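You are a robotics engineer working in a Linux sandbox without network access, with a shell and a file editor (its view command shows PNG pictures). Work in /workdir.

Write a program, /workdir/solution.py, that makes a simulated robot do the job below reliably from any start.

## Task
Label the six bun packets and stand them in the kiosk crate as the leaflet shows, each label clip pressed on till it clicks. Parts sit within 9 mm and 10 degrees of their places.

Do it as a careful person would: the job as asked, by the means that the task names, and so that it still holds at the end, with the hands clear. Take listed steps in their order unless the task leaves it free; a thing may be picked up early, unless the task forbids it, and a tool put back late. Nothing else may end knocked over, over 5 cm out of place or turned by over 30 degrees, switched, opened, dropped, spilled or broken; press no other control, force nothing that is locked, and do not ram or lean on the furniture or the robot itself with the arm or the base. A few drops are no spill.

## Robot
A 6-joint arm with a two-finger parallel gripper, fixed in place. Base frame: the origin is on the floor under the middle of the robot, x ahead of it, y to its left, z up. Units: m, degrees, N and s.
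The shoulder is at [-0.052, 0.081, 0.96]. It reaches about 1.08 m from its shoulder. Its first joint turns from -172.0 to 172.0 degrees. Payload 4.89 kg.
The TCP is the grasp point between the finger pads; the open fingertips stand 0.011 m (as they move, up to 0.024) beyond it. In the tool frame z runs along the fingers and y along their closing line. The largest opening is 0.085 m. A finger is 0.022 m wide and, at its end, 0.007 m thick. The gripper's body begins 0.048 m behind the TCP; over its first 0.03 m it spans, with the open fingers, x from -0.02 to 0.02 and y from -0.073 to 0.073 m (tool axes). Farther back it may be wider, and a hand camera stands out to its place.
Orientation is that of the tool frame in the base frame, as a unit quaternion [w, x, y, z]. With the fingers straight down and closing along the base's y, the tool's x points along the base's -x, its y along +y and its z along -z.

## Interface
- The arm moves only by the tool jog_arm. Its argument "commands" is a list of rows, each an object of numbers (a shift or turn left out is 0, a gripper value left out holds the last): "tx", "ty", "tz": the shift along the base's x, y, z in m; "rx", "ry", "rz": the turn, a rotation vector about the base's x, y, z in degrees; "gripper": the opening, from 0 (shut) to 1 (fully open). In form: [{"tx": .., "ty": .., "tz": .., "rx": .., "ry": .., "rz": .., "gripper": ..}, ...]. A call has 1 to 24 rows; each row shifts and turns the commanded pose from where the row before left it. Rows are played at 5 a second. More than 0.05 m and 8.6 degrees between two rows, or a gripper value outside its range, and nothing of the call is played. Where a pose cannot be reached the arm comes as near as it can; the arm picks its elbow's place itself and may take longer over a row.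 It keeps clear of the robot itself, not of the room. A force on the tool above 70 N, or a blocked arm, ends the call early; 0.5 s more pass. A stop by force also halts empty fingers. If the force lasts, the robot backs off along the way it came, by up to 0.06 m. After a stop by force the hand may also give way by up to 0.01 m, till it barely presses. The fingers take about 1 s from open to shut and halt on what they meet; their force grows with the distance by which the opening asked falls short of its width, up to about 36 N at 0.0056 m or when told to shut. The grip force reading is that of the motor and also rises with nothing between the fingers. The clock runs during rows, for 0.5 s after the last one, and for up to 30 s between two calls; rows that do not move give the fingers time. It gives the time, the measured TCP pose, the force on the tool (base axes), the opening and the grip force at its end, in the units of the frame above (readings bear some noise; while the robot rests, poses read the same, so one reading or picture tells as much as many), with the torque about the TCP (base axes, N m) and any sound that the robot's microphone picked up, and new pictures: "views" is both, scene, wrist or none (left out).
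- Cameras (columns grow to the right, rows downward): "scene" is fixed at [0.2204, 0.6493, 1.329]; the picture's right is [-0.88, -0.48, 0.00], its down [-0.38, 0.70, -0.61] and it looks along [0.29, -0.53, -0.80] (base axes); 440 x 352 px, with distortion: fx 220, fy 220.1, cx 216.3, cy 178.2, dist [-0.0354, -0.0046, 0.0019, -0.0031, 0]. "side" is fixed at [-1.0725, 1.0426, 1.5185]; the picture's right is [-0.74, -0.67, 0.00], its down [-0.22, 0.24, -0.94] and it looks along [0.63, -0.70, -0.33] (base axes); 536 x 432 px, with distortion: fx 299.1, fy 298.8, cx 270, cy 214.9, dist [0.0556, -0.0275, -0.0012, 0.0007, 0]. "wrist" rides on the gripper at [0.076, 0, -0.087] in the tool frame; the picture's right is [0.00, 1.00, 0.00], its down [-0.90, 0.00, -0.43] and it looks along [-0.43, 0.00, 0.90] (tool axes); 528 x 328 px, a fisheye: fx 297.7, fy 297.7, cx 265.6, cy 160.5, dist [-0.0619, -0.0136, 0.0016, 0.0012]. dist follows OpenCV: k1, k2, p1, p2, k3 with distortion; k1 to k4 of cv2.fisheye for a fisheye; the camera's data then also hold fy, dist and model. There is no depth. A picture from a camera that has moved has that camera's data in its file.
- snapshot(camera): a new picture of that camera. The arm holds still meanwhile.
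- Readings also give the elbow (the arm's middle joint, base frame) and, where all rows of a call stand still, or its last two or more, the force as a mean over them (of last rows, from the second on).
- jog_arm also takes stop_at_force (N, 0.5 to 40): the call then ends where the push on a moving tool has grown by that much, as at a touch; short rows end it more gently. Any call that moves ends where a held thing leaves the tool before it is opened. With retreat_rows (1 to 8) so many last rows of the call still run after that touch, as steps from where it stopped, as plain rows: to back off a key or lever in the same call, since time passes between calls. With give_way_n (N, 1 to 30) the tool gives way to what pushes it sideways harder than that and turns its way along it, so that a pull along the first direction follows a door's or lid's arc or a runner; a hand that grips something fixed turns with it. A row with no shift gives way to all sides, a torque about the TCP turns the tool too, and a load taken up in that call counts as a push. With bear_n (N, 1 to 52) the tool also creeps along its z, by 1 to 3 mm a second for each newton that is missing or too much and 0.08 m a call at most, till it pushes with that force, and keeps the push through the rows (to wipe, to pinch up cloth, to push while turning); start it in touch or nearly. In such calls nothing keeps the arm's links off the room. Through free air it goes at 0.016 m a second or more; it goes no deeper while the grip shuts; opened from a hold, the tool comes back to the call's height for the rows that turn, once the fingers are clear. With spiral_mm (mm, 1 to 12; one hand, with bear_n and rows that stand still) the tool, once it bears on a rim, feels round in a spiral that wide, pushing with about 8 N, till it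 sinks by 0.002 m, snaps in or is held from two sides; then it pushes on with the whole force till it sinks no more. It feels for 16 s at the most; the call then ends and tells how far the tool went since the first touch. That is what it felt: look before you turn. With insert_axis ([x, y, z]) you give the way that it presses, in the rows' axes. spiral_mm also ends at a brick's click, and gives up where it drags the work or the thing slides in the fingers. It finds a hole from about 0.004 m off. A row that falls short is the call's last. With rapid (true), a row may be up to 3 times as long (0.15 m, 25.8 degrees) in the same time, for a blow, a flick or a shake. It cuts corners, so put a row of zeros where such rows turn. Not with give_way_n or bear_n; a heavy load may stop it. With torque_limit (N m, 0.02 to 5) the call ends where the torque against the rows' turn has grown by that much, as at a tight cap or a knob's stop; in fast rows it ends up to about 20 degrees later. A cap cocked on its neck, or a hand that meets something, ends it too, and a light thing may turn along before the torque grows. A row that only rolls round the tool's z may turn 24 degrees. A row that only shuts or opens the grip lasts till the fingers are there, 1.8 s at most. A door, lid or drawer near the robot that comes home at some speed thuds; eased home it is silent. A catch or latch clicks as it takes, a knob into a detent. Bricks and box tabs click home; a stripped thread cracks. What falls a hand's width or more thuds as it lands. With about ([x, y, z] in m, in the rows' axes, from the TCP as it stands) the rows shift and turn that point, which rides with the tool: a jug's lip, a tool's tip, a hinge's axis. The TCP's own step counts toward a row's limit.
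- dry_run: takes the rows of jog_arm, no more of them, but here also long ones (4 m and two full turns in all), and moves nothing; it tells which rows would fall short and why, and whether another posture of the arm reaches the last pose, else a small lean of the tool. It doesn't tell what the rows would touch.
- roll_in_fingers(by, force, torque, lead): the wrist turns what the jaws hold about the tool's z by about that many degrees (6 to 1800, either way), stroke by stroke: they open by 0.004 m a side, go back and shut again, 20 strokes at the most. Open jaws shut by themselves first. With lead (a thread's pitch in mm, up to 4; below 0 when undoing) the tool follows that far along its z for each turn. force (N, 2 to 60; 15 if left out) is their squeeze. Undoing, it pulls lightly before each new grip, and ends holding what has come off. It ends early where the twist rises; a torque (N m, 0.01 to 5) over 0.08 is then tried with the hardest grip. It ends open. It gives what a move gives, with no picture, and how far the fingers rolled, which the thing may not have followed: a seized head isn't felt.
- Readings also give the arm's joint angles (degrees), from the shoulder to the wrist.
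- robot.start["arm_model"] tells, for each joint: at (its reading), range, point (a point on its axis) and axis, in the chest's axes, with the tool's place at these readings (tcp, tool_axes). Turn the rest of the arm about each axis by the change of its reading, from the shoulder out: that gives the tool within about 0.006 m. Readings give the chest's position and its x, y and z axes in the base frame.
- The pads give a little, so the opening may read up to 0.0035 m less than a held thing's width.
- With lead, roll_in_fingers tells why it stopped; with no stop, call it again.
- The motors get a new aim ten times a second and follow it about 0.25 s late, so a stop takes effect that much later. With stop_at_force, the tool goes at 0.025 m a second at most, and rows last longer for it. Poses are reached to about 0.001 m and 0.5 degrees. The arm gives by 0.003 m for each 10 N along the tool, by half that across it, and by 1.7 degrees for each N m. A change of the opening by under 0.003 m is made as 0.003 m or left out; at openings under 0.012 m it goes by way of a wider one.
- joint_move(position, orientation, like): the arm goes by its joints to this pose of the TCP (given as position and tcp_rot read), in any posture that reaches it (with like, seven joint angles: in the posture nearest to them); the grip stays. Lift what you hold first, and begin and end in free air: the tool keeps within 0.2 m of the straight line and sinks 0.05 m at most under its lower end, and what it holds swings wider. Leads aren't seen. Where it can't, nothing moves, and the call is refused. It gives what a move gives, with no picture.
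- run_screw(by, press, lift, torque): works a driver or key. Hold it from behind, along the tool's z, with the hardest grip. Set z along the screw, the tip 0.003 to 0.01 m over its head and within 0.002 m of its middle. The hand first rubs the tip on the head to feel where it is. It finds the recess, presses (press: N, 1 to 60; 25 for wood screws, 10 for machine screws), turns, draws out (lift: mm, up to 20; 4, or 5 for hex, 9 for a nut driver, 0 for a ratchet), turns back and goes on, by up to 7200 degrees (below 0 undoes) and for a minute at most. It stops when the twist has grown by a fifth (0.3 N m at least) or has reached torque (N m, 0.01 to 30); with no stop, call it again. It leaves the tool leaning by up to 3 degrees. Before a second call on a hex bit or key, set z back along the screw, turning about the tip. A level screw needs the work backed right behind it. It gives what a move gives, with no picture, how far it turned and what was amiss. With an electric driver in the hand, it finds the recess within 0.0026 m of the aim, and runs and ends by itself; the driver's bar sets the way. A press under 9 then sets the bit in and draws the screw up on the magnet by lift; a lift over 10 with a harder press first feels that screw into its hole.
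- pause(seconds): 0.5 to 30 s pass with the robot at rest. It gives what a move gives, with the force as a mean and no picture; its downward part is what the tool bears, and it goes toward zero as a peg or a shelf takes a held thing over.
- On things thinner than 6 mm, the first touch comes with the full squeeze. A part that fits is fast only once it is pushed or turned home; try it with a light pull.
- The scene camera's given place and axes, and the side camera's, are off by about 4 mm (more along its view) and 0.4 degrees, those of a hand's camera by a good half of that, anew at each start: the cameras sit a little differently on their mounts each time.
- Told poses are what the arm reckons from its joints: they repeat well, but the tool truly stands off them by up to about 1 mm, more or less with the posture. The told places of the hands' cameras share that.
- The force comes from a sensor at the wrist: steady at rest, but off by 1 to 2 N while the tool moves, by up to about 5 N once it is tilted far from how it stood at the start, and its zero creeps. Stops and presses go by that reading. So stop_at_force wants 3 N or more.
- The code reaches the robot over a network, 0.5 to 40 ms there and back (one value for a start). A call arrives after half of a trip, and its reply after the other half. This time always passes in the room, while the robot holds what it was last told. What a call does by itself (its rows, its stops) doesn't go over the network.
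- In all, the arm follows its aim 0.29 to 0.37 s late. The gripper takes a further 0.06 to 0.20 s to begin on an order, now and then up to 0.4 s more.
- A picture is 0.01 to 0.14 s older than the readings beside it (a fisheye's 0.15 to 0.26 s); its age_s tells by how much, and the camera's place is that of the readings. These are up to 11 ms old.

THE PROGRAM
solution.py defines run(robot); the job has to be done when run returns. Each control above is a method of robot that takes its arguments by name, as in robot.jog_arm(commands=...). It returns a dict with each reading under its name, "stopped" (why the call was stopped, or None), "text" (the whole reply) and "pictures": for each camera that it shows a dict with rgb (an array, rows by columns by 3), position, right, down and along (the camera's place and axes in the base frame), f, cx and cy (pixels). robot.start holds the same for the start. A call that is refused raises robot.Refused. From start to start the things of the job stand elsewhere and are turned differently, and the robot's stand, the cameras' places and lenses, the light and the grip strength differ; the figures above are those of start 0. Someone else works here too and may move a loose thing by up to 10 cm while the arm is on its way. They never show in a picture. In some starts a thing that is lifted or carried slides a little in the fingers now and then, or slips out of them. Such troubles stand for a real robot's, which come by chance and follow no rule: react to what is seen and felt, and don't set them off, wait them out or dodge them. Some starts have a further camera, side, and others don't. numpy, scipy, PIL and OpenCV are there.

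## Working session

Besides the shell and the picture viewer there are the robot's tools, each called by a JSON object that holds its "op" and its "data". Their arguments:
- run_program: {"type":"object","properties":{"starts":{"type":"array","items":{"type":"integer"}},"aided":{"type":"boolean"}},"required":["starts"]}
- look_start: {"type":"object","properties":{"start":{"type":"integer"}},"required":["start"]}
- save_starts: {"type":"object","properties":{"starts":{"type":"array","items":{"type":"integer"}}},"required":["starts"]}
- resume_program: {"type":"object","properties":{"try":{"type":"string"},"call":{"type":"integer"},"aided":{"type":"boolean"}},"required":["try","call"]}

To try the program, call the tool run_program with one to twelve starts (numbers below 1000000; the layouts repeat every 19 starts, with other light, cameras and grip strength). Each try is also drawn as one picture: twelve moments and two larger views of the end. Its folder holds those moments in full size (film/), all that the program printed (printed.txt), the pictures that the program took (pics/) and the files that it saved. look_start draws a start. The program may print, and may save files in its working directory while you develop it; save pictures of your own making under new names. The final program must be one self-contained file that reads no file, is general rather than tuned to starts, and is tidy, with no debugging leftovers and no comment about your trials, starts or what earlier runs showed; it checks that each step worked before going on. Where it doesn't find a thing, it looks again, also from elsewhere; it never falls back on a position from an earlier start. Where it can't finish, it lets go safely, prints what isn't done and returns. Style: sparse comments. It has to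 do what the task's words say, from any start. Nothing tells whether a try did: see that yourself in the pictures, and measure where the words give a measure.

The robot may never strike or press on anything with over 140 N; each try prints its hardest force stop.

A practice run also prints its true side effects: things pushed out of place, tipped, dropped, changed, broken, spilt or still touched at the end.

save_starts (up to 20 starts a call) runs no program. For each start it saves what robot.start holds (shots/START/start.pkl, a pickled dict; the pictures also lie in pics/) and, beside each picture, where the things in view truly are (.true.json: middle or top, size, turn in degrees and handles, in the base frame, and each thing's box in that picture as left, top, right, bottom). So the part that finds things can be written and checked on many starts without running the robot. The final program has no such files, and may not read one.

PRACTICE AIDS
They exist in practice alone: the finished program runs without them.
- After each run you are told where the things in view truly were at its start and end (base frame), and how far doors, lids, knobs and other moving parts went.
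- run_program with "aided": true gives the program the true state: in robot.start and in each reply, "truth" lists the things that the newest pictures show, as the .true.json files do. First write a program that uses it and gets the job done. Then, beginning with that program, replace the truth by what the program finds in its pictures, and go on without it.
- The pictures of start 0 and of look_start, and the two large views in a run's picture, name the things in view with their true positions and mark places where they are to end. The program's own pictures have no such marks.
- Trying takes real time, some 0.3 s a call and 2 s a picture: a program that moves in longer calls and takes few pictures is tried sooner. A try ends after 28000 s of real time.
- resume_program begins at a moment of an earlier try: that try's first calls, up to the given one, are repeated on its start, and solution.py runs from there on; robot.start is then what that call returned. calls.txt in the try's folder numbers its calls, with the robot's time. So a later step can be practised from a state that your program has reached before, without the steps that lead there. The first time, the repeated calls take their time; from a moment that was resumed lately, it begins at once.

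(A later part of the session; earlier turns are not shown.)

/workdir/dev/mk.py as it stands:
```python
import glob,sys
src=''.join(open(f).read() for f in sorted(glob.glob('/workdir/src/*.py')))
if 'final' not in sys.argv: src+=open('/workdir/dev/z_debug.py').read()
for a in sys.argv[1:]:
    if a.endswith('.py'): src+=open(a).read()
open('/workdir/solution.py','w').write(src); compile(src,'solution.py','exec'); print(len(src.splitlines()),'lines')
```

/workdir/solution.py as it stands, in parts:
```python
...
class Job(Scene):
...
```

{"op": "run_program", "data": {"starts": [100,101,102,103,104,105]}}

```text
start 100: the program ran to its end; ended at 527 s after 287 calls; force stops 0; side effects: none; picture: runs/032_start100/film.png
truly, at the start (base frame, m): golden bun packet middle [0.406, 0.802, 0.819], turned -177.0 degrees; golden bun packet middle [0.684, 0.521, 0.819], turned 110.0 degrees; sugared bun packet middle [0.646, 0.766, 0.819], turned -156.0 degrees; sugared bun packet middle [0.137, 0.753, 0.819], turned 41.0 degrees; cocoa bun packet middle [0.128, 0.61, 0.819], turned -102.0 degrees; cocoa bun packet middle [0.64, 0.659, 0.819], turned -25.0 degrees; red label clip middle [0.449, 0.466, 0.777], turned 2.0 degrees; red label clip middle [0.221, 0.459, 0.777], turned 2.0 degrees; green label clip middle [0.145, 0.456, 0.777], turned 2.0 degrees; green label clip middle [0.373, 0.464, 0.777], turned 2.0 degrees; blue label clip middle [0.297, 0.461, 0.777], turned 2.0 degrees; blue label clip middle [0.525, 0.469, 0.777], turned 2.0 degrees; label rail middle [0.335, 0.463, 0.765], turned 2.0 degrees; wooden kiosk crate middle [0.385, 0.645, 0.776], turned 0.0 degrees
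truly, at the end (base frame, m): golden bun packet middle [0.316, 0.576, 0.827], turned -180.0 degrees; golden bun packet middle [0.454, 0.579, 0.827], turned -1.0 degrees; sugared bun packet middle [0.317, 0.646, 0.827], turned 180.0 degrees; sugared bun packet middle [0.453, 0.649, 0.827], turned 0.0 degrees; cocoa bun packet middle [0.318, 0.719, 0.827], turned -180.0 degrees; cocoa bun packet middle [0.454, 0.719, 0.827], turned 180.0 degrees; red label clip middle [0.454, 0.579, 0.893], turned 0.0 degrees; red label clip middle [0.316, 0.576, 0.893], turned 0.0 degrees; green label clip middle [0.317, 0.646, 0.893], turned 0.0 degrees; green label clip middle [0.453, 0.649, 0.893], turned 0.0 degrees; blue label clip middle [0.454, 0.719, 0.893], turned 0.0 degrees; blue label clip middle [0.318, 0.719, 0.893], turned 0.0 degrees; label rail middle [0.335, 0.463, 0.765], turned 2.0 degrees; wooden kiosk crate middle [0.385, 0.645, 0.776], turned 0.0 degrees

start 101: the program ran to its end; ended at 628 s after 343 calls; force stops 0; side effects: none; picture: runs/032_start101/film.png
truly, at the start (base frame, m): golden bun packet middle [0.664, 0.546, 0.819], turned 151.0 degrees; golden bun packet middle [0.851, 0.411, 0.819], turned 133.0 degrees; sugared bun packet middle [0.993, 0.179, 0.819], turned -56.0 degrees; sugared bun packet middle [0.586, 0.473, 0.819], turned -82.0 degrees; cocoa bun packet middle [0.47, 0.429, 0.819], turned 128.0 degrees; cocoa bun packet middle [0.934, 0.104, 0.819], turned -48.0 degrees; red label clip middle [0.728, 0.057, 0.777], turned -42.0 degrees; red label clip middle [0.56, 0.211, 0.777], turned -42.0 degrees; green label clip middle [0.504, 0.262, 0.777], turned -42.0 degrees; green label clip middle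 [0.672, 0.109, 0.777], turned -42.0 degrees; blue label clip middle [0.616, 0.16, 0.777], turned -42.0 degrees; blue label clip middle [0.784, 0.006, 0.777], turned -42.0 degrees; label rail middle [0.644, 0.134, 0.765], turned -42.0 degrees; red sticker middle [0.317, 0.6, 0.815], turned -45.0 degrees
truly, at the end (base frame, m): golden bun packet middle [0.763, 0.187, 0.827], turned 135.0 degrees; golden bun packet middle [0.667, 0.287, 0.827], turned 135.0 degrees; sugared bun packet middle [0.714, 0.339, 0.827], turned 135.0 degrees; sugared bun packet middle [0.813, 0.241, 0.827], turned 135.0 degrees; cocoa bun packet middle [0.863, 0.292, 0.827], turned -45.0 degrees; cocoa bun packet middle [0.766, 0.389, 0.827], turned -45.0 degrees; red label clip middle [0.667, 0.287, 0.893], turned -45.0 degrees; red label clip middle [0.763, 0.187, 0.893], turned -45.0 degrees; green label clip middle [0.714, 0.339, 0.893], turned -45.0 degrees; green label clip middle [0.813, 0.241, 0.893], turned -45.0 degrees; blue label clip middle [0.863, 0.292, 0.893], turned -45.0 degrees; blue label clip middle [0.766, 0.389, 0.893], turned -45.0 degrees; label rail middle [0.644, 0.134, 0.765], turned -42.0 degrees; wooden kiosk crate middle [0.764, 0.29, 0.776], turned -45.0 degrees

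start 102: the program ran to its end; ended at 578 s after 309 calls; force stops 0; side effects: none; picture: runs/032_start102/film.png
truly, at the start (base frame, m): golden bun packet middle [0.736, 0.559, 0.819], turned 88.0 degrees; golden bun packet middle [0.946, 0.021, 0.819], turned 25.0 degrees; sugared bun packet middle [1.021, 0.165, 0.819], turned -100.0 degrees; sugared bun packet middle [0.655, 0.404, 0.819], turned 72.0 degrees; cocoa bun packet middle [0.586, 0.503, 0.819], turned -173.0 degrees; cocoa bun packet middle [1.116, 0.247, 0.819], turned 125.0 degrees; red label clip middle [0.785, 0.112, 0.777], turned -41.0 degrees; red label clip middle [0.613, 0.262, 0.777], turned -41.0 degrees; green label clip middle [0.556, 0.312, 0.777], turned -41.0 degrees; green label clip middle [0.728, 0.162, 0.777], turned -41.0 degrees; blue label clip middle [0.67, 0.212, 0.777], turned -41.0 degrees; blue label clip middle [0.842, 0.062, 0.777], turned -41.0 degrees; red sticker middle [0.387, 0.6, 0.815], turned -45.0 degrees; label feeder middle [0.421, 0.634, 0.777], turned -45.0 degrees; gift box right inner wall middle [0.293, 0.69, 0.741], turned to 0.0 degrees (shut 90.0, open 0.0); gift box right wall top middle [0.272, 0.711, 0.741], turned to 0.0 degrees (shut 90.0, open 0.0)
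truly, at the end (base frame, m): golden bun packet middle [0.835, 0.189, 0.827], turned -45.0 degrees; golden bun packet middle [0.734, 0.284, 0.827], turned -45.0 degrees; sugared bun packet middle [0.785, 0.338, 0.827], turned 135.0 degrees; sugared bun packet middle [0.883, 0.241, 0.827], turned -45.0 degrees; cocoa bun packet middle [0.838, 0.388, 0.827], turned 135.0 degrees; cocoa bun packet middle [0.936, 0.29, 0.827], turned 135.0 degrees; red label clip middle [0.734, 0.284, 0.893], turned -45.0 degrees; red label clip middle [0.835, 0.189, 0.893], turned -45.0 degrees; green label clip middle [0.785, 0.338, 0.893], turned -45.0 degrees; green label clip middle [0.883, 0.241, 0.893], turned -45.0 degrees; blue label clip middle [0.936, 0.29, 0.893], turned -45.0 degrees; blue label clip middle [0.838, 0.388, 0.893], turned -45.0 degrees; label rail middle [0.699, 0.187, 0.765], turned -41.0 degrees; wooden kiosk crate middle [0.834, 0.29, 0.776], turned -45.0 degrees
truly, parts that move: gift box right inner wall turns from 90 (shut) to 0 (open) degrees: 0 at the start, 0 to 0 on the way, 0 at the end; gift box right wall top turns from 90 (shut) to 0 (open) degrees: 0 at the start, 0 to 0 on the way, 0 at the end; gift box right lid wing turns from 90 (shut) to 0 (open) degrees: 0 at the start, 0 to 0 on the way, 0 at the end

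start 103: the program ran to its end; ended at 551 s after 290 calls; force stops 0; side effects: none; picture: runs/032_start103/film.png
truly, at the start (base frame, m): golden bun packet middle [0.77, 0.409, 0.819], turned 24.0 degrees; golden bun packet middle [0.956, -0.141, 0.819], turned -48.0 degrees; sugared bun packet middle [1.091, -0.013, 0.819], turned -52.0 degrees; sugared bun packet middle [0.647, 0.313, 0.819], turned -17.0 degrees; cocoa bun packet middle [0.572, 0.24, 0.819], turned -49.0 degrees; cocoa bun packet middle [1.031, -0.097, 0.819], turned -45.0 degrees; red label clip middle [0.798, -0.106, 0.777], turned -49.0 degrees; red label clip middle [0.647, 0.065, 0.777], turned -49.0 degrees; green label clip middle [0.597, 0.122, 0.777], turned -49.0 degrees; green label clip middle [0.748, -0.049, 0.777], turned -49.0 degrees; blue label clip middle [0.697, 0.008, 0.777], turned -49.0 degrees; blue label clip middle [0.848, -0.163, 0.777], turned -49.0 degrees; red sticker middle [0.423, 0.423, 0.815], turned -45.0 degrees; label rail middle [0.722, -0.021, 0.765], turned -49.0 degrees; label feeder middle [0.457, 0.457, 0.777], turned -45.0 degrees
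truly, at the end (base frame, m): golden bun packet middle [0.867, 0.011, 0.827], turned -45.0 degrees; golden bun packet middle [0.773, 0.109, 0.827], turned -45.0 degrees; sugared bun packet middle [0.822, 0.162, 0.827], turned -45.0 degrees; sugared bun packet middle [0.92, 0.064, 0.827], turned -44.0 degrees; cocoa bun packet middle [0.969, 0.115, 0.827], turned 135.0 degrees; cocoa bun packet middle [0.875, 0.214, 0.827], turned -45.0 degrees; red label clip middle [0.773, 0.109, 0.893], turned -45.0 degrees; red label clip middle [0.867, 0.011, 0.893], turned -45.0 degrees; green label clip middle [0.822, 0.162, 0.893], turned -45.0 degrees; green label clip middle [0.92, 0.064, 0.893], turned -45.0 degrees; blue label clip middle [0.969, 0.115, 0.893], turned -45.0 degrees; blue label clip middle [0.875, 0.214, 0.893], turned -45.0 degrees; label rail middle [0.722, -0.021, 0.765], turned -49.0 degrees; wooden kiosk crate middle [0.87, 0.113, 0.776], turned -45.0 degrees
truly, parts that move: gift box right inner wall turns from 90 (shut) to 0 (open) degrees: 0 at the start, 0 to 0 on the way, 0 at the end; gift box right wall top turns from 90 (shut) to 0 (open) degrees: 0 at the start, 0 to 0 on the way, 0 at the end; gift box right lid wing turns from 90 (shut) to 0 (open) degrees: 0 at the start, 0 to 0 on the way, 0 at the end; gift box right back ear turns from 90 (shut) to 0 (open) degrees: 0 at the start, 0 to 0 on the way, 0 at the end

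start 104: the program ran to its end; ended at 550 s after 279 calls; force stops 0; side effects: none; picture: runs/032_start104/film.png
truly, at the start (base frame, m): golden bun packet middle [0.699, 0.408, 0.819], turned 157.0 degrees; golden bun packet middle [0.994, -0.077, 0.819], turned -127.0 degrees; sugared bun packet middle [1.054, 0.096, 0.819], turned 126.0 degrees; sugared bun packet middle [0.731, 0.56, 0.819], turned -99.0 degrees; cocoa bun packet middle [0.533, 0.408, 0.819], turned 69.0 degrees; cocoa bun packet middle [1.008, 0.046, 0.819], turned -43.0 degrees; red label clip middle [0.834, -0.003, 0.777], turned -46.0 degrees; red label clip middle [0.675, 0.161, 0.777], turned -46.0 degrees; green label clip middle [0.622, 0.215, 0.777], turned -46.0 degrees; green label clip middle [0.781, 0.052, 0.777], turned -46.0 degrees; blue label clip middle [0.728, 0.106, 0.777], turned -46.0 degrees; blue label clip middle [0.887, -0.057, 0.777], turned -46.0 degrees; red sticker middle [0.387, 0.529, 0.815], turned -45.0 degrees; label feeder middle [0.421, 0.563, 0.777], turned -45.0 degrees
truly, at the end (base frame, m): golden bun packet middle [0.834, 0.118, 0.827], turned 135.0 degrees; golden bun packet middle [0.735, 0.22, 0.827], turned 135.0 degrees; sugared bun packet middle [0.884, 0.171, 0.827], turned 135.0 degrees; sugared bun packet middle [0.791, 0.267, 0.827], turned 135.0 degrees; cocoa bun packet middle [0.939, 0.224, 0.827], turned -44.0 degrees; cocoa bun packet middle [0.839, 0.323, 0.827], turned -45.0 degrees; red label clip middle [0.834, 0.118, 0.893], turned -45.0 degrees; red label clip middle [0.735, 0.22, 0.893], turned -45.0 degrees; green label clip middle [0.884, 0.171, 0.893], turned -45.0 degrees; green label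 clip middle [0.791, 0.267, 0.893], turned -45.0 degrees; blue label clip middle [0.839, 0.323, 0.893], turned -45.0 degrees; blue label clip middle [0.939, 0.224, 0.893], turned -44.0 degrees; label rail middle [0.755, 0.079, 0.765], turned -46.0 degrees; wooden kiosk crate middle [0.834, 0.22, 0.776], turned -45.0 degrees
truly, parts that move: gift box right lid wing turns from 90 (shut) to 0 (open) degrees: 0 at the start, 0 to 0 on the way, 0 at the end; gift box right inner wall turns from 90 (shut) to 0 (open) degrees: 0 at the start, 0 to 0 on the way, 0 at the end

start 105: the program ran to its end; ended at 561 s after 286 calls; force stops 0; side effects: none; picture: runs/032_start105/film.png
truly, at the start (base frame, m): golden bun packet middle [0.667, 0.627, 0.819], turned -167.0 degrees; golden bun packet middle [0.901, -0.057, 0.819], turned 52.0 degrees; sugared bun packet middle [1.018, 0.117, 0.819], turned 83.0 degrees; sugared bun packet middle [0.68, 0.488, 0.819], turned 51.0 degrees; cocoa bun packet middle [0.546, 0.419, 0.819], turned -123.0 degrees; cocoa bun packet middle [0.925, 0.357, 0.819], turned -31.0 degrees; red label clip middle [0.751, 0.034, 0.777], turned -44.0 degrees; red label clip middle [0.587, 0.193, 0.777], turned -44.0 degrees; green label clip middle [0.533, 0.246, 0.777], turned -44.0 degrees; green label clip middle [0.697, 0.087, 0.777], turned -44.0 degrees; blue label clip middle [0.642, 0.14, 0.777], turned -44.0 degrees; blue label clip middle [0.806, -0.019, 0.777], turned -44.0 degrees; label rail middle [0.669, 0.113, 0.765], turned -44.0 degrees; wooden kiosk crate middle [0.799, 0.255, 0.776], turned -45.0 degrees
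truly, at the end (base frame, m): golden bun packet middle [0.798, 0.152, 0.827], turned 135.0 degrees; golden bun packet middle [0.701, 0.25, 0.827], turned -45.0 degrees; sugared bun packet middle [0.751, 0.301, 0.827], turned -45.0 degrees; sugared bun packet middle [0.848, 0.203, 0.827], turned -45.0 degrees; cocoa bun packet middle [0.9, 0.253, 0.827], turned 135.0 degrees; cocoa bun packet middle [0.8, 0.347, 0.827], turned -45.0 degrees; red label clip middle [0.701, 0.25, 0.893], turned -45.0 degrees; red label clip middle [0.798, 0.152, 0.893], turned -45.0 degrees; green label clip middle [0.751, 0.301, 0.893], turned -45.0 degrees; green label clip middle [0.848, 0.203, 0.893], turned -45.0 degrees; blue label clip middle [0.9, 0.253, 0.893], turned -45.0 degrees; blue label clip middle [0.8, 0.347, 0.893], turned -45.0 degrees; label rail middle [0.669, 0.113, 0.765], turned -44.0 degrees; wooden kiosk crate middle [0.799, 0.255, 0.776], turned -45.0 degrees
truly, parts that move: gift box right lid wing turns from 90 (shut) to 0 (open) degrees: 0 at the start, 0 to 0 on the way, 0 at the end; gift box right back ear turns from 90 (shut) to 0 (open) degrees: 0 at the start, 0 to 0 on the way, 0 at the end; gift box right inner wall turns from 90 (shut) to 0 (open) degrees: 0 at the start, 0 to 0 on the way, 0 at the end
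```

```bash
cd /workdir; for d in runs/032_*; do echo "$d: $(wc -c < $d/printed.txt)"; cat $d/printed.txt; done; ls runs/032_start101 runs/032_start101/film; sed -n 1,5p runs/032_start101/calls.txt | cut -c1-200; df -h /workdir | tail -1
```

```text
runs/032_start100: 0
runs/032_start101: 0
runs/032_start102: 0
runs/032_start103: 0
runs/032_start104: 0
runs/032_start105: 0
runs/032_start101:
calls.txt
film
film.png
pics
printed.txt
solution.py

runs/032_start101/film:
00_0s.png
01_25s.png
02_60s.png
03_83s.png
04_123s.png
05_153s.png
06_205s.png
07_259s.png
08_324s.png
09_404s.png
10_527s.png
11_628s.png
1 3.3 s jog_arm
2 4.2 s jog_arm
3 4.2 s snapshot
4 7.1 s jog_arm
5 11.2 s jog_arm
/dev/vda        252G  4.9G   77G   6% /
```

View /workdir/runs/032_start101/film.png

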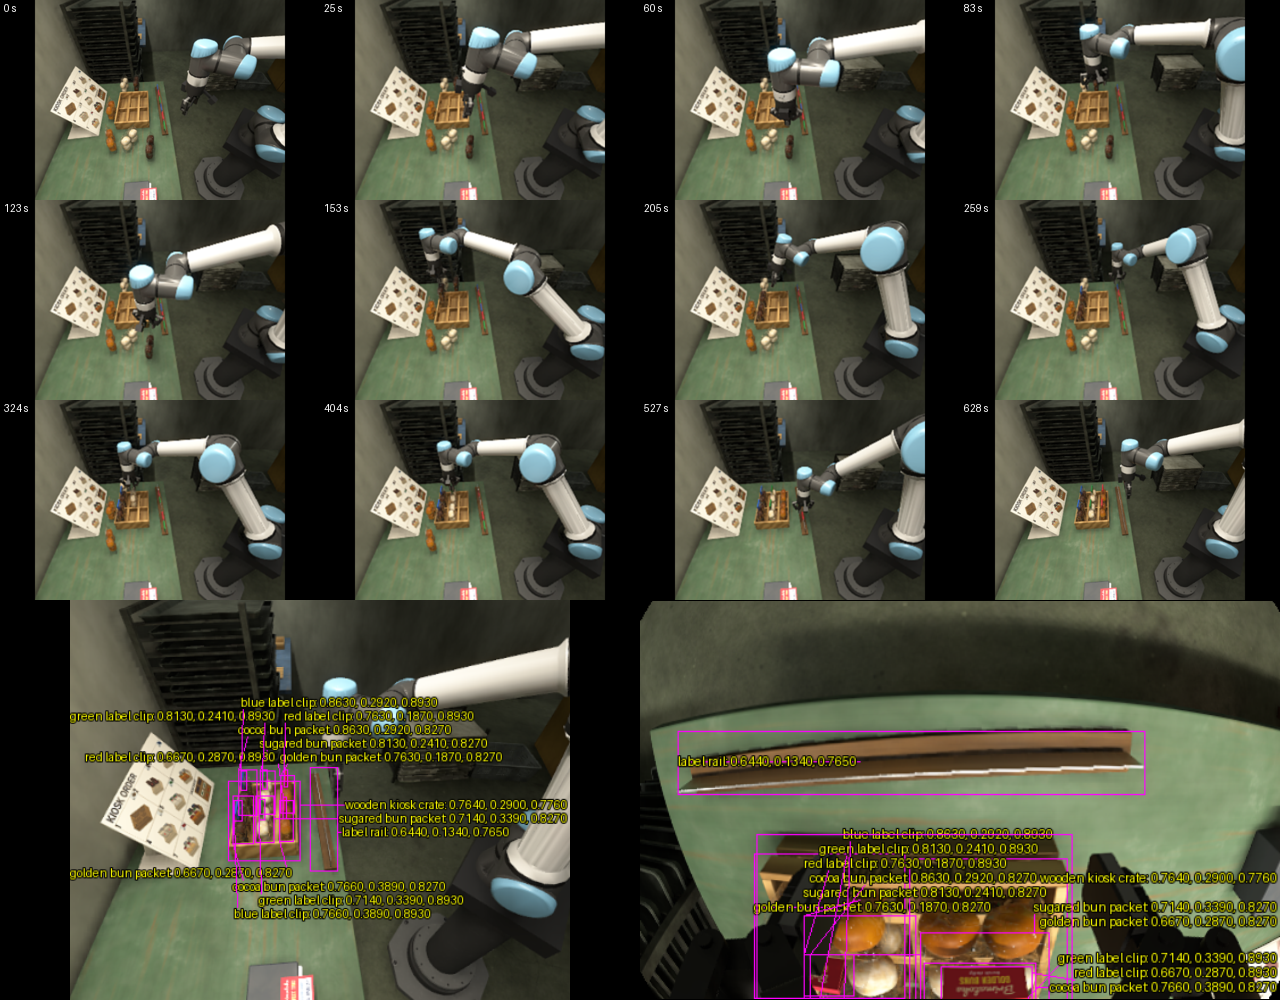

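{"op": "run_program", "data": {"starts": [106,107,108,109,110,111,112]}}

```text
start 106: the program ran to its end; ended at 562 s after 298 calls; force stops 0; side effects: none; picture: runs/033_start106/film.png
truly, at the start (base frame, m): golden bun packet middle [0.819, 0.4, 0.819], turned 126.0 degrees; golden bun packet middle [0.91, -0.054, 0.819], turned 95.0 degrees; sugared bun packet middle [1.048, 0.108, 0.819], turned -103.0 degrees; sugared bun packet middle [0.655, 0.476, 0.819], turned -11.0 degrees; cocoa bun packet middle [0.574, 0.331, 0.819], turned -19.0 degrees; cocoa bun packet middle [0.986, 0.002, 0.819], turned -50.0 degrees; red label clip middle [0.756, -0.05, 0.777], turned -46.0 degrees; red label clip middle [0.596, 0.112, 0.777], turned -46.0 degrees; green label clip middle [0.543, 0.167, 0.777], turned -46.0 degrees; green label clip middle [0.703, 0.004, 0.777], turned -46.0 degrees; blue label clip middle [0.649, 0.058, 0.777], turned -46.0 degrees; blue label clip middle [0.809, -0.105, 0.777], turned -46.0 degrees; red sticker middle [0.352, 0.494, 0.815], turned -45.0 degrees; label feeder middle [0.386, 0.528, 0.777], turned -45.0 degrees; gift box right inner wall middle [0.257, 0.584, 0.741], turned to 0.0 degrees (shut 90.0, open 0.0); gift box right wall top middle [0.236, 0.605, 0.741], turned to 0.0 degrees (shut 90.0, open 0.0)
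truly, at the end (base frame, m): golden bun packet middle [0.801, 0.09, 0.827], turned -45.0 degrees; golden bun packet middle [0.698, 0.185, 0.827], turned -46.0 degrees; sugared bun packet middle [0.753, 0.233, 0.827], turned 135.0 degrees; sugared bun packet middle [0.848, 0.137, 0.827], turned -45.0 degrees; cocoa bun packet middle [0.901, 0.19, 0.827], turned -45.0 degrees; cocoa bun packet middle [0.8, 0.286, 0.827], turned -45.0 degrees; red label clip middle [0.698, 0.185, 0.893], turned -46.0 degrees; red label clip middle [0.801, 0.09, 0.893], turned -45.0 degrees; green label clip middle [0.753, 0.233, 0.893], turned -45.0 degrees; green label clip middle [0.848, 0.137, 0.893], turned -45.0 degrees; blue label clip middle [0.901, 0.19, 0.893], turned -45.0 degrees; blue label clip middle [0.8, 0.286, 0.893], turned -45.0 degrees; label rail middle [0.676, 0.031, 0.765], turned -46.0 degrees; wooden kiosk crate middle [0.799, 0.184, 0.776], turned -45.0 degrees
truly, parts that move: gift box right inner wall turns from 90 (shut) to 0 (open) degrees: 0 at the start, 0 to 0 on the way, 0 at the end; gift box right wall top turns from 90 (shut) to 0 (open) degrees: 0 at the start, 0 to 0 on the way, 0 at the end; gift box right lid wing turns from 90 (shut) to 0 (open) degrees: 0 at the start, 0 to 0 on the way, 0 at the end; gift box right back ear turns from 90 (shut) to 0 (open) degrees: 0 at the start, 0 to 0 on the way, 0 at the end

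start 107: the program ran to its end; ended at 926 s after 480 calls; force stops 0; side effects: none; picture: runs/033_start107/film.png
truly, at the start (base frame, m): golden bun packet middle [0.781, 0.395, 0.819], turned -54.0 degrees; golden bun packet middle [1.122, 0.015, 0.819], turned 139.0 degrees; sugared bun packet middle [1.064, 0.156, 0.819], turned 146.0 degrees; sugared bun packet middle [0.577, 0.326, 0.819], turned 73.0 degrees; cocoa bun packet middle [0.619, 0.19, 0.819], turned 143.0 degrees; cocoa bun packet middle [1.022, -0.094, 0.819], turned -21.0 degrees; red label clip middle [0.819, -0.117, 0.777], turned -45.0 degrees; red label clip middle [0.657, 0.043, 0.777], turned -45.0 degrees; green label clip middle [0.603, 0.096, 0.777], turned -45.0 degrees; green label clip middle [0.765, -0.064, 0.777], turned -45.0 degrees; blue label clip middle [0.711, -0.011, 0.777], turned -45.0 degrees; blue label clip middle [0.873, -0.171, 0.777], turned -45.0 degrees; label rail middle [0.738, -0.037, 0.765], turned -45.0 degrees
truly, at the end (base frame, m): golden bun packet middle [0.714, 0.324, 0.819], turned -154.0 degrees; golden bun packet middle [0.517, 0.691, 0.819], turned -153.0 degrees; sugared bun packet middle [0.66, 0.523, 0.819], turned -139.0 degrees; sugared bun packet middle [0.577, 0.326, 0.819], turned 73.0 degrees; cocoa bun packet middle [0.969, 0.114, 0.827], turned 135.0 degrees; cocoa bun packet middle [0.853, 0.195, 0.827], turned -45.0 degrees; red label clip middle [0.819, -0.117, 0.777], turned -45.0 degrees; red label clip middle [0.657, 0.043, 0.777], turned -45.0 degrees; green label clip middle [0.603, 0.096, 0.777], turned -45.0 degrees; green label clip middle [0.765, -0.064, 0.777], turned -45.0 degrees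; blue label clip middle [0.711, -0.011, 0.777], turned -45.0 degrees; blue label clip middle [0.873, -0.171, 0.777], turned -45.0 degrees; label rail middle [0.738, -0.037, 0.765], turned -45.0 degrees; wooden kiosk crate middle [0.87, 0.113, 0.776], turned -45.0 degrees
truly, parts that move: gift box right inner wall turns from 90 (shut) to 0 (open) degrees: 0 at the start, 0 to 0 on the way, 0 at the end; gift box right wall top turns from 90 (shut) to 0 (open) degrees: 0 at the start, 0 to 0 on the way, 0 at the end; gift box right lid wing turns from 90 (shut) to 0 (open) degrees: 0 at the start, 0 to 0 on the way, 0 at the end; gift box right back ear turns from 90 (shut) to 0 (open) degrees: 0 at the start, 0 to 0 on the way, 0 at the end; gift box tuck flap turns from 90 (shut) to 0 (open) degrees: -0 at the start, -0 to -0 on the way, -0 at the end
Stopped: something slipped out of the fingers.
Not done: the blue clip on the right is not in its place.
Not done: the cocoa packet on the left is not in its place.
Not done: the blue clip on the left is not in its place.
Not done: the sugared packet on the right is not in its place.
Not done: the green clip on the right is not in its place.
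Not done: the sugared packet on the left is not in its place.
Not done: the green clip on the left is not in its place.
Not done: the golden packet on the right is not in its place.
Not done: the red clip on the right is not in its place.
Not done: the golden packet on the left is not in its place.
Not done: the red clip on the left is not in its place.

start 108: the program ran to its end; ended at 499 s after 271 calls; force stops 0; side effects: none; picture: runs/033_start108/film.png
truly, at the start (base frame, m): golden bun packet middle [0.788, 0.355, 0.819], turned 162.0 degrees; golden bun packet middle [0.96, -0.108, 0.819], turned -7.0 degrees; sugared bun packet middle [1.113, 0.027, 0.819], turned -175.0 degrees; sugared bun packet middle [0.698, 0.317, 0.819], turned -54.0 degrees; cocoa bun packet middle [0.626, 0.216, 0.819], turned -83.0 degrees; cocoa bun packet middle [1.047, -0.061, 0.819], turned -52.0 degrees; red label clip middle [0.819, -0.11, 0.777], turned -46.0 degrees; red label clip middle [0.661, 0.055, 0.777], turned -46.0 degrees; green label clip middle [0.608, 0.11, 0.777], turned -46.0 degrees; green label clip middle [0.766, -0.055, 0.777], turned -46.0 degrees; blue label clip middle [0.713, 0.0, 0.777], turned -46.0 degrees; blue label clip middle [0.871, -0.165, 0.777], turned -46.0 degrees; label rail middle [0.74, -0.027, 0.765], turned -46.0 degrees; wooden kiosk crate middle [0.87, 0.113, 0.776], turned -45.0 degrees
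truly, at the end (base frame, m): golden bun packet middle [0.869, 0.013, 0.827], turned 135.0 degrees; golden bun packet middle [0.778, 0.112, 0.827], turned -45.0 degrees; sugared bun packet middle [0.823, 0.163, 0.827], turned 136.0 degrees; sugared bun packet middle [0.92, 0.063, 0.827], turned 135.0 degrees; cocoa bun packet middle [0.971, 0.115, 0.827], turned 135.0 degrees; cocoa bun packet middle [0.875, 0.214, 0.827], turned -45.0 degrees; red label clip middle [0.778, 0.112, 0.893], turned -45.0 degrees; red label clip middle [0.869, 0.013, 0.893], turned -45.0 degrees; green label clip middle [0.823, 0.163, 0.893], turned -45.0 degrees; green label clip middle [0.92, 0.063, 0.893], turned -45.0 degrees; blue label clip middle [0.971, 0.115, 0.893], turned -45.0 degrees; blue label clip middle [0.875, 0.214, 0.893], turned -45.0 degrees; label rail middle [0.74, -0.027, 0.765], turned -46.0 degrees; wooden kiosk crate middle [0.87, 0.113, 0.776], turned -45.0 degrees
truly, parts that move: gift box right inner wall turns from 90 (shut) to 0 (open) degrees: 0 at the start, 0 to 0 on the way, 0 at the end; gift box right wall top turns from 90 (shut) to 0 (open) degrees: 0 at the start, 0 to 0 on the way, 0 at the end

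start 109: the program ran to its end; ended at 588 s after 313 calls; force stops 0; side effects: none; picture: runs/033_start109/film.png
truly, at the start (base frame, m): golden bun packet middle [0.691, 0.596, 0.819], turned 111.0 degrees; golden bun packet middle [0.856, -0.004, 0.819], turned -81.0 degrees; sugared bun packet middle [0.962, 0.175, 0.819], turned -18.0 degrees; sugared bun packet middle [0.511, 0.498, 0.819], turned -48.0 degrees; cocoa bun packet middle [0.555, 0.377, 0.819], turned -124.0 degrees; cocoa bun packet middle [0.892, 0.09, 0.819], turned -47.0 degrees; red label clip middle [0.7, 0.003, 0.777], turned -43.0 degrees; red label clip middle [0.532, 0.157, 0.777], turned -43.0 degrees; green label clip middle [0.476, 0.208, 0.777], turned -43.0 degrees; green label clip middle [0.644, 0.054, 0.777], turned -43.0 degrees; blue label clip middle [0.588, 0.106, 0.777], turned -43.0 degrees; blue label clip middle [0.756, -0.049, 0.777], turned -43.0 degrees; red sticker middle [0.281, 0.564, 0.815], turned -45.0 degrees; label rail middle [0.616, 0.08, 0.765], turned -43.0 degrees; wooden kiosk crate middle [0.728, 0.255, 0.776], turned -45.0 degrees
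truly, at the end (base frame, m): golden bun packet middle [0.691, 0.596, 0.819], turned 111.0 degrees; golden bun packet middle [0.856, -0.004, 0.819], turned -81.0 degrees; sugared bun packet middle [0.962, 0.175, 0.819], turned -18.0 degrees; sugared bun packet middle [0.511, 0.498, 0.819], turned -48.0 degrees; cocoa bun packet middle [0.829, 0.256, 0.827], turned 135.0 degrees; cocoa bun packet middle [0.712, 0.336, 0.827], turned -45.0 degrees; red label clip middle [0.7, 0.003, 0.777], turned -43.0 degrees; red label clip middle [0.532, 0.157, 0.777], turned -43.0 degrees; green label clip middle [0.476, 0.208, 0.777], turned -43.0 degrees; green label clip middle [0.644, 0.054, 0.777], turned -43.0 degrees; blue label clip middle [0.588, 0.106, 0.777], turned -43.0 degrees; blue label clip middle [0.756, -0.049, 0.777], turned -43.0 degrees; label rail middle [0.616, 0.08, 0.765], turned -43.0 degrees; wooden kiosk crate middle [0.728, 0.255, 0.776], turned -45.0 degrees
Stopped: the grip missed a cocoa packet.
Not done: the blue clip on the right is not in its place.
Not done: the cocoa packet on the left is not in its place.
Not done: the blue clip on the left is not in its place.
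Not done: the sugared packet on the right is not in its place.
Not done: the green clip on the right is not in its place.
Not done: the sugared packet on the left is not in its place.
Not done: the green clip on the left is not in its place.
Not done: the golden packet on the right is not in its place.
Not done: the red clip on the right is not in its place.
Not done: the golden packet on the left is not in its place.
Not done: the red clip on the left is not in its place.

start 110: the program ran to its end; ended at 549 s after 305 calls; force stops 0; side effects: none; picture: runs/033_start110/film.png
truly, at the start (base frame, m): golden bun packet middle [0.542, 0.433, 0.819], turned -64.0 degrees; golden bun packet middle [0.865, -0.111, 0.819], turned 104.0 degrees; sugared bun packet middle [1.026, 0.135, 0.819], turned 48.0 degrees; sugared bun packet middle [0.888, 0.338, 0.819], turned -32.0 degrees; cocoa bun packet middle [0.603, 0.302, 0.819], turned -11.0 degrees; cocoa bun packet middle [0.981, 0.02, 0.819], turned -57.0 degrees; red label clip middle [0.67, 0.026, 0.777], turned -45.0 degrees; red label clip middle [0.509, 0.188, 0.777], turned -45.0 degrees; green label clip middle [0.455, 0.242, 0.777], turned -45.0 degrees; green label clip middle [0.616, 0.08, 0.777], turned -45.0 degrees; blue label clip middle [0.562, 0.134, 0.777], turned -45.0 degrees; blue label clip middle [0.723, -0.027, 0.777], turned -45.0 degrees; label rail middle [0.589, 0.107, 0.765], turned -45.0 degrees; wooden kiosk crate middle [0.799, 0.184, 0.776], turned -45.0 degrees
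truly, at the end (base frame, m): golden bun packet middle [0.701, 0.182, 0.827], turned -45.0 degrees; golden bun packet middle [0.797, 0.082, 0.827], turned -45.0 degrees; sugared bun packet middle [0.751, 0.232, 0.827], turned -45.0 degrees; sugared bun packet middle [0.847, 0.135, 0.827], turned -45.0 degrees; cocoa bun packet middle [0.898, 0.186, 0.827], turned -45.0 degrees; cocoa bun packet middle [0.802, 0.283, 0.827], turned -45.0 degrees; red label clip middle [0.797, 0.082, 0.893], turned -45.0 degrees; red label clip middle [0.701, 0.182, 0.893], turned -45.0 degrees; green label clip middle [0.751, 0.232, 0.893], turned -45.0 degrees; green label clip middle [0.847, 0.135, 0.893], turned -45.0 degrees; blue label clip middle [0.898, 0.186, 0.893], turned -45.0 degrees; blue label clip middle [0.802, 0.283, 0.893], turned -45.0 degrees; label rail middle [0.589, 0.107, 0.765], turned -45.0 degrees; wooden kiosk crate middle [0.799, 0.184, 0.776], turned -45.0 degrees
truly, parts that move: gift box right inner wall turns from 90 (shut) to 0 (open) degrees: 0 at the start, 0 to 0 on the way, 0 at the end

start 111: the program ran to its end; ended at 628 s after 320 calls; force stops 0; side effects: none; picture: runs/033_start111/film.png
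truly, at the start (base frame, m): golden bun packet middle [0.646, 0.618, 0.819], turned 20.0 degrees; golden bun packet middle [0.97, 0.093, 0.819], turned 170.0 degrees; sugared bun packet middle [1.1, 0.166, 0.819], turned -136.0 degrees; sugared bun packet middle [0.682, 0.449, 0.819], turned -51.0 degrees; cocoa bun packet middle [0.606, 0.423, 0.819], turned -54.0 degrees; cocoa bun packet middle [1.073, 0.285, 0.819], turned -42.0 degrees; red label clip middle [0.816, 0.02, 0.777], turned -50.0 degrees; red label clip middle [0.669, 0.194, 0.777], turned -50.0 degrees; green label clip middle [0.62, 0.252, 0.777], turned -50.0 degrees; green label clip middle [0.767, 0.078, 0.777], turned -50.0 degrees; blue label clip middle [0.718, 0.136, 0.777], turned -50.0 degrees; blue label clip middle [0.865, -0.038, 0.777], turned -50.0 degrees; red sticker middle [0.387, 0.6, 0.815], turned -45.0 degrees; label feeder middle [0.421, 0.634, 0.777], turned -45.0 degrees; gift box right inner wall middle [0.293, 0.69, 0.741], turned to 0.0 degrees (shut 90.0, open 0.0); gift box right wall top middle [0.272, 0.711, 0.741], turned to 0.0 degrees (shut 90.0, open 0.0)
truly, at the end (base frame, m): golden bun packet middle [0.834, 0.189, 0.827], turned -45.0 degrees; golden bun packet middle [0.736, 0.288, 0.827], turned 135.0 degrees; sugared bun packet middle [0.786, 0.339, 0.827], turned 135.0 degrees; sugared bun packet middle [0.884, 0.239, 0.827], turned 135.0 degrees; cocoa bun packet middle [0.935, 0.292, 0.827], turned -45.0 degrees; cocoa bun packet middle [0.841, 0.393, 0.827], turned -45.0 degrees; red label clip middle [0.736, 0.288, 0.893], turned -45.0 degrees; red label clip middle [0.834, 0.189, 0.893], turned -45.0 degrees; green label clip middle [0.884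, 0.239, 0.893], turned -45.0 degrees; blue label clip middle [0.935, 0.292, 0.893], turned -45.0 degrees; blue label clip middle [0.841, 0.393, 0.893], turned -45.0 degrees; label rail middle [0.742, 0.107, 0.765], turned -50.0 degrees; wooden kiosk crate middle [0.834, 0.29, 0.776], turned -45.0 degrees
truly, parts that move: gift box right inner wall turns from 90 (shut) to 0 (open) degrees: 0 at the start, 0 to 0 on the way, 0 at the end; gift box right wall top turns from 90 (shut) to 0 (open) degrees: 0 at the start, 0 to 0 on the way, 0 at the end; gift box right front ear turns from 90 (shut) to 0 (open) degrees: -0 at the start, -0 to -0 on the way, -0 at the end; gift box right lid wing turns from 90 (shut) to 0 (open) degrees: 0 at the start, 0 to 0 on the way, 0 at the end; gift box right back ear turns from 90 (shut) to 0 (open) degrees: 0 at the start, 0 to 0 on the way, 0 at the end

start 112: the program ran to its end; ended at 563 s after 303 calls; force stops 0; side effects: none; picture: runs/033_start112/film.png
truly, at the start (base frame, m): golden bun packet middle [0.754, 0.475, 0.819], turned 101.0 degrees; golden bun packet middle [0.983, 0.004, 0.819], turned 154.0 degrees; sugared bun packet middle [1.008, 0.35, 0.819], turned 115.0 degrees; sugared bun packet middle [0.717, 0.592, 0.819], turned 32.0 degrees; cocoa bun packet middle [0.586, 0.521, 0.819], turned 5.0 degrees; cocoa bun packet middle [1.097, 0.101, 0.819], turned 152.0 degrees; red label clip middle [0.794, 0.032, 0.777], turned -45.0 degrees; red label clip middle [0.633, 0.193, 0.777], turned -45.0 degrees; green label clip middle [0.579, 0.247, 0.777], turned -45.0 degrees; green label clip middle [0.74, 0.086, 0.777], turned -45.0 degrees; blue label clip middle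 [0.687, 0.14, 0.777], turned -45.0 degrees; blue label clip middle [0.848, -0.021, 0.777], turned -45.0 degrees; red sticker middle [0.423, 0.564, 0.815], turned -45.0 degrees; label feeder middle [0.457, 0.598, 0.777], turned -45.0 degrees; gift box right front ear middle [0.225, 0.647, 0.741], turned to -0.0 degrees (shut 90.0, open 0.0); gift box right inner wall middle [0.328, 0.655, 0.741], turned to 0.0 degrees (shut 90.0, open 0.0)
truly, at the end (base frame, m): golden bun packet middle [0.868, 0.156, 0.827], turned -45.0 degrees; golden bun packet middle [0.77, 0.251, 0.827], turned 135.0 degrees; sugared bun packet middle [0.918, 0.206, 0.827], turned -45.0 degrees; sugared bun packet middle [0.82, 0.304, 0.827], turned -45.0 degrees; cocoa bun packet middle [0.969, 0.255, 0.827], turned -45.0 degrees; cocoa bun packet middle [0.873, 0.354, 0.827], turned 135.0 degrees; red label clip middle [0.77, 0.251, 0.893], turned -46.0 degrees; red label clip middle [0.868, 0.156, 0.893], turned -45.0 degrees; green label clip middle [0.82, 0.304, 0.893], turned -45.0 degrees; green label clip middle [0.918, 0.206, 0.893], turned -45.0 degrees; blue label clip middle [0.969, 0.255, 0.893], turned -46.0 degrees; label rail middle [0.714, 0.113, 0.765], turned -45.0 degrees; wooden kiosk crate middle [0.87, 0.255, 0.776], turned -45.0 degrees
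truly, parts that move: gift box right front ear turns from 90 (shut) to 0 (open) degrees: -0 at the start, -0 to -0 on the way, -0 at the end; gift box right inner wall turns from 90 (shut) to 0 (open) degrees: 0 at the start, 0 to 0 on the way, 0 at the end; gift box right wall top turns from 90 (shut) to 0 (open) degrees: 0 at the start, 0 to 0 on the way, 0 at the end
```

```bash
cd /workdir; ls runs/033_start109/pics | head -80 | tr '\n' ' '; echo; awk '$4=="snapshot"{printf "%s@%s ",$1,$2}' runs/033_start109/calls.txt; echo; sed -n 30,75p runs/033_start109/calls.txt | tr '\n' ';'
```

```text
000_scene.json 000_scene.png 000_side.json 000_side.png 000_wrist.json 000_wrist.png 003_wrist.json 003_wrist.png 008_wrist.json 008_wrist.png 012_wrist.json 012_wrist.png 015_wrist.json 015_wrist.png 019_wrist.json 019_wrist.png 022_wrist.json 022_wrist.png 026_wrist.json 026_wrist.png 031_wrist.json 031_wrist.png 043_wrist.json 043_wrist.png 056_wrist.json 056_wrist.png 071_wrist.json 071_wrist.png 074_wrist.json 074_wrist.png 078_wrist.json 078_wrist.png 081_wrist.json 081_wrist.png 085_wrist.json 085_wrist.png 088_wrist.json 088_wrist.png 092_wrist.json 092_wrist.png 095_wrist.json 095_wrist.png 099_wrist.json 099_wrist.png 103_wrist.json 103_wrist.png 107_wrist.json 107_wrist.png 114_wrist.json 114_wrist.png 123_wrist.json 123_wrist.png 126_wrist.json 126_wrist.png 129_wrist.json 129_wrist.png 133_wrist.json 133_wrist.png 136_wrist.json 136_wrist.png 139_wrist.json 139_wrist.png 143_wrist.json 143_wrist.png 146_wrist.json 146_wrist.png 149_wrist.json 149_wrist.png 154_wrist.json 154_wrist.png 157_wrist.json 157_wrist.png 163_wrist.json 163_wrist.png 176_wrist.json 176_wrist.png 179_wrist.json 179_wrist.png 182_wrist.json 182_wrist.png 
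3@4.1 7@11.7 10@15.7 13@18.6 16@21.7 19@25.3 22@29.6 26@45.5 35@63.2 45@80.5 56@103.8 59@107.9 62@110.7 65@113.8 68@117.5 71@121.8 74@137.8 77@141.3 80@145.0 84@152.4 87@156.1 92@174.4 100@187.2 103@191.2 106@194.1 109@197.2 112@200.9 115@205.1 118@220.9 121@224.4 124@228.1 128@235.5 131@239.2 136@257.6 147@275.7 150@279.8 153@282.7 156@285.7 159@289.4 162@293.7 165@309.8 168@313.3 171@317.0 175@324.4 178@328.0 183@343.3 186@347.4 189@350.2 192@353.3 195@357.0 198@361.3 201@377.7 204@381.2 207@384.9 211@392.3 214@396.0 219@410.5 222@414.6 225@417.5 228@420.6 231@424.2 234@428.5 237@444.6 240@448.1 243@451.8 247@459.1 250@462.9 255@482.1 263@494.8 266@498.9 269@501.8 272@504.9 275@508.5 278@512.8 281@528.8 284@532.3 287@535.9 291@543.3 294@547.0 299@565.5 310@584.6 313@587.7 
30 51.5 s jog_arm;31 53.2 s jog_arm;32 58.7 s jog_arm;33 62.3 s jog_arm;34 63.2 s jog_arm;35 63.2 s snapshot;36 64.5 s jog_arm;37 65.5 s jog_arm;38 71.0 s jog_arm;39 72.3 s jog_arm;40 73.7 s jog_arm;41 75.4 s jog_arm;42 76.8 s jog_arm;43 79.6 s jog_arm;44 80.5 s jog_arm;45 80.5 s snapshot;46 81.9 s jog_arm;47 84.5 s jog_arm;48 85.6 s jog_arm;49 86.6 s jog_arm;50 88.5 s jog_arm;51 94.0 s jog_arm;52 95.8 s jog_arm;53 98.1 s jog_arm;54 103.0 s jog_arm;55 103.8 s jog_arm;56 103.8 s snapshot;57 107.0 s jog_arm;58 107.9 s jog_arm;59 107.9 s snapshot;60 109.9 s jog_arm;61 110.7 s jog_arm;62 110.7 s snapshot;63 112.9 s jog_arm;64 113.8 s jog_arm;65 113.8 s snapshot;66 116.6 s jog_arm;67 117.5 s jog_arm;68 117.5 s snapshot;69 120.9 s jog_arm;70 121.8 s jog_arm;71 121.8 s snapshot;72 137.0 s jog_arm;73 137.8 s jog_arm;74 137.8 s snapshot;75 140.5 s jog_arm;
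```

View /workdir/runs/033_start109/film.png

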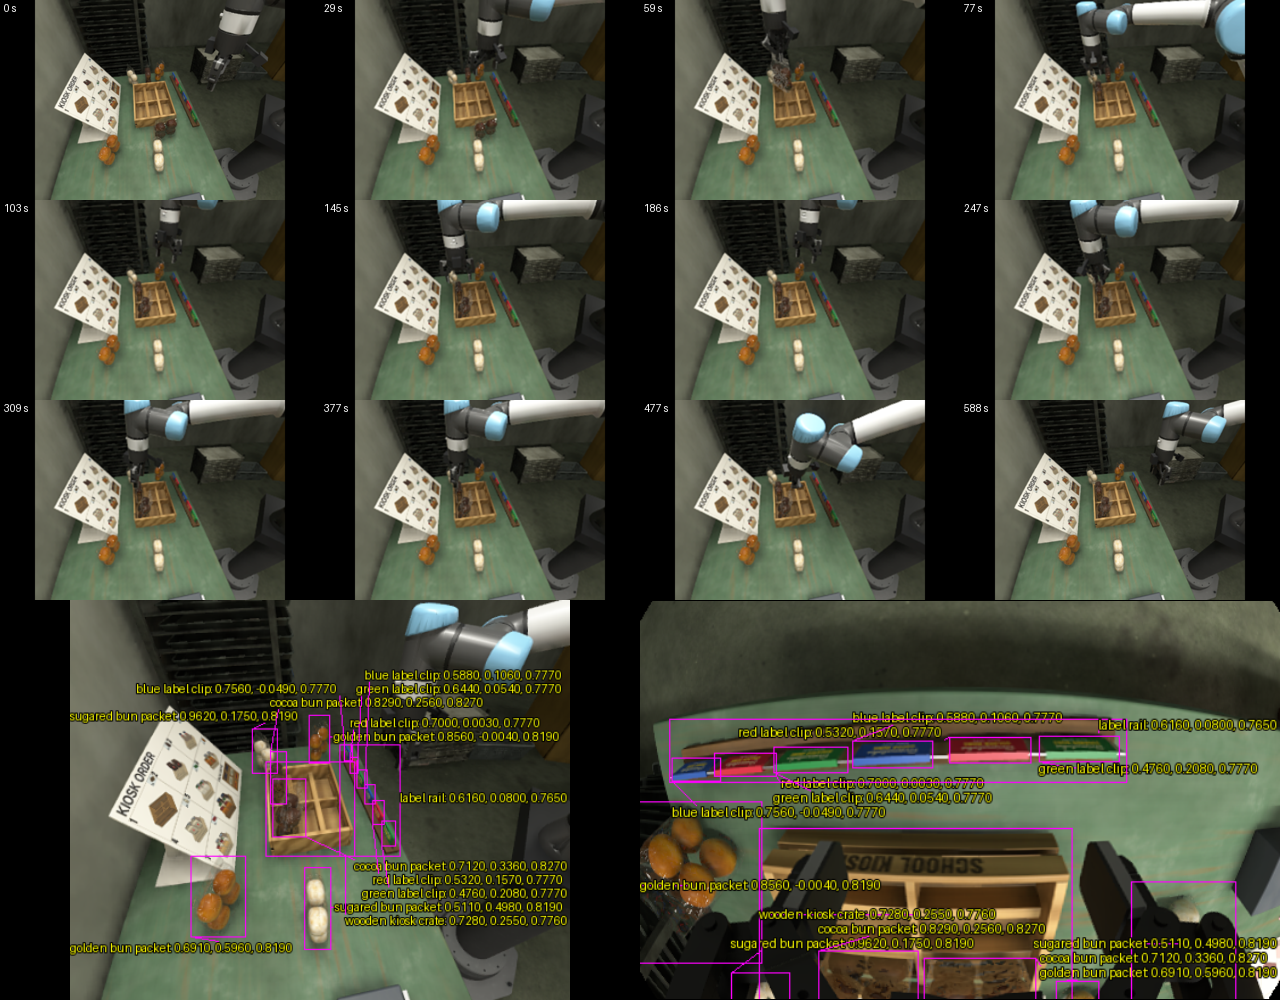

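```bash
cd /workdir && cp solution.py dev/final_v3.py && cat > dev/early.py <<'EOF'


# ======== stop early (development only)
_fh = Job.free_hand
def _fh2(self):
    _fh(self)
    if self.failures >= 2: self.failures = 6
Job.free_hand = _fh2
EOF
python3 dev/mk.py dev/early.py; cat dev/lg.sh; cat dev/sv.py
```

```text
1708 lines
#!/bin/bash
# lg.sh RUN [from] [n]
grep -vE "^\[[0-9]+\]    view|-> (sight|carry|lower|take)" /workdir/runs/$1/log.txt | awk -v f=${2:-0} '{t=substr($1,2)+0} t>=f' | cut -c1-${W:-210} | head -${3:-60}
from L import *
import sys
d='/workdir/runs/'+sys.argv[1]; sc=float(sys.argv[2]); ims=[]
plain='p' in sys.argv[3:]
for n in sys.argv[3:]:
    if n=='p': continue
    v=loadview(d,int(n)); th=[t for t in v.things if t.kind!='wood' and t.look is not RAIL_SHAPE]+([v.load.at(v.hand@v.load.pose)] if v.load else [])
    ims+=[draw(v,th,sc,mask=False)]+([] if plain else [classmap(v,sc)])
save(ims,cols=2 if sc>=1 else 3)
```

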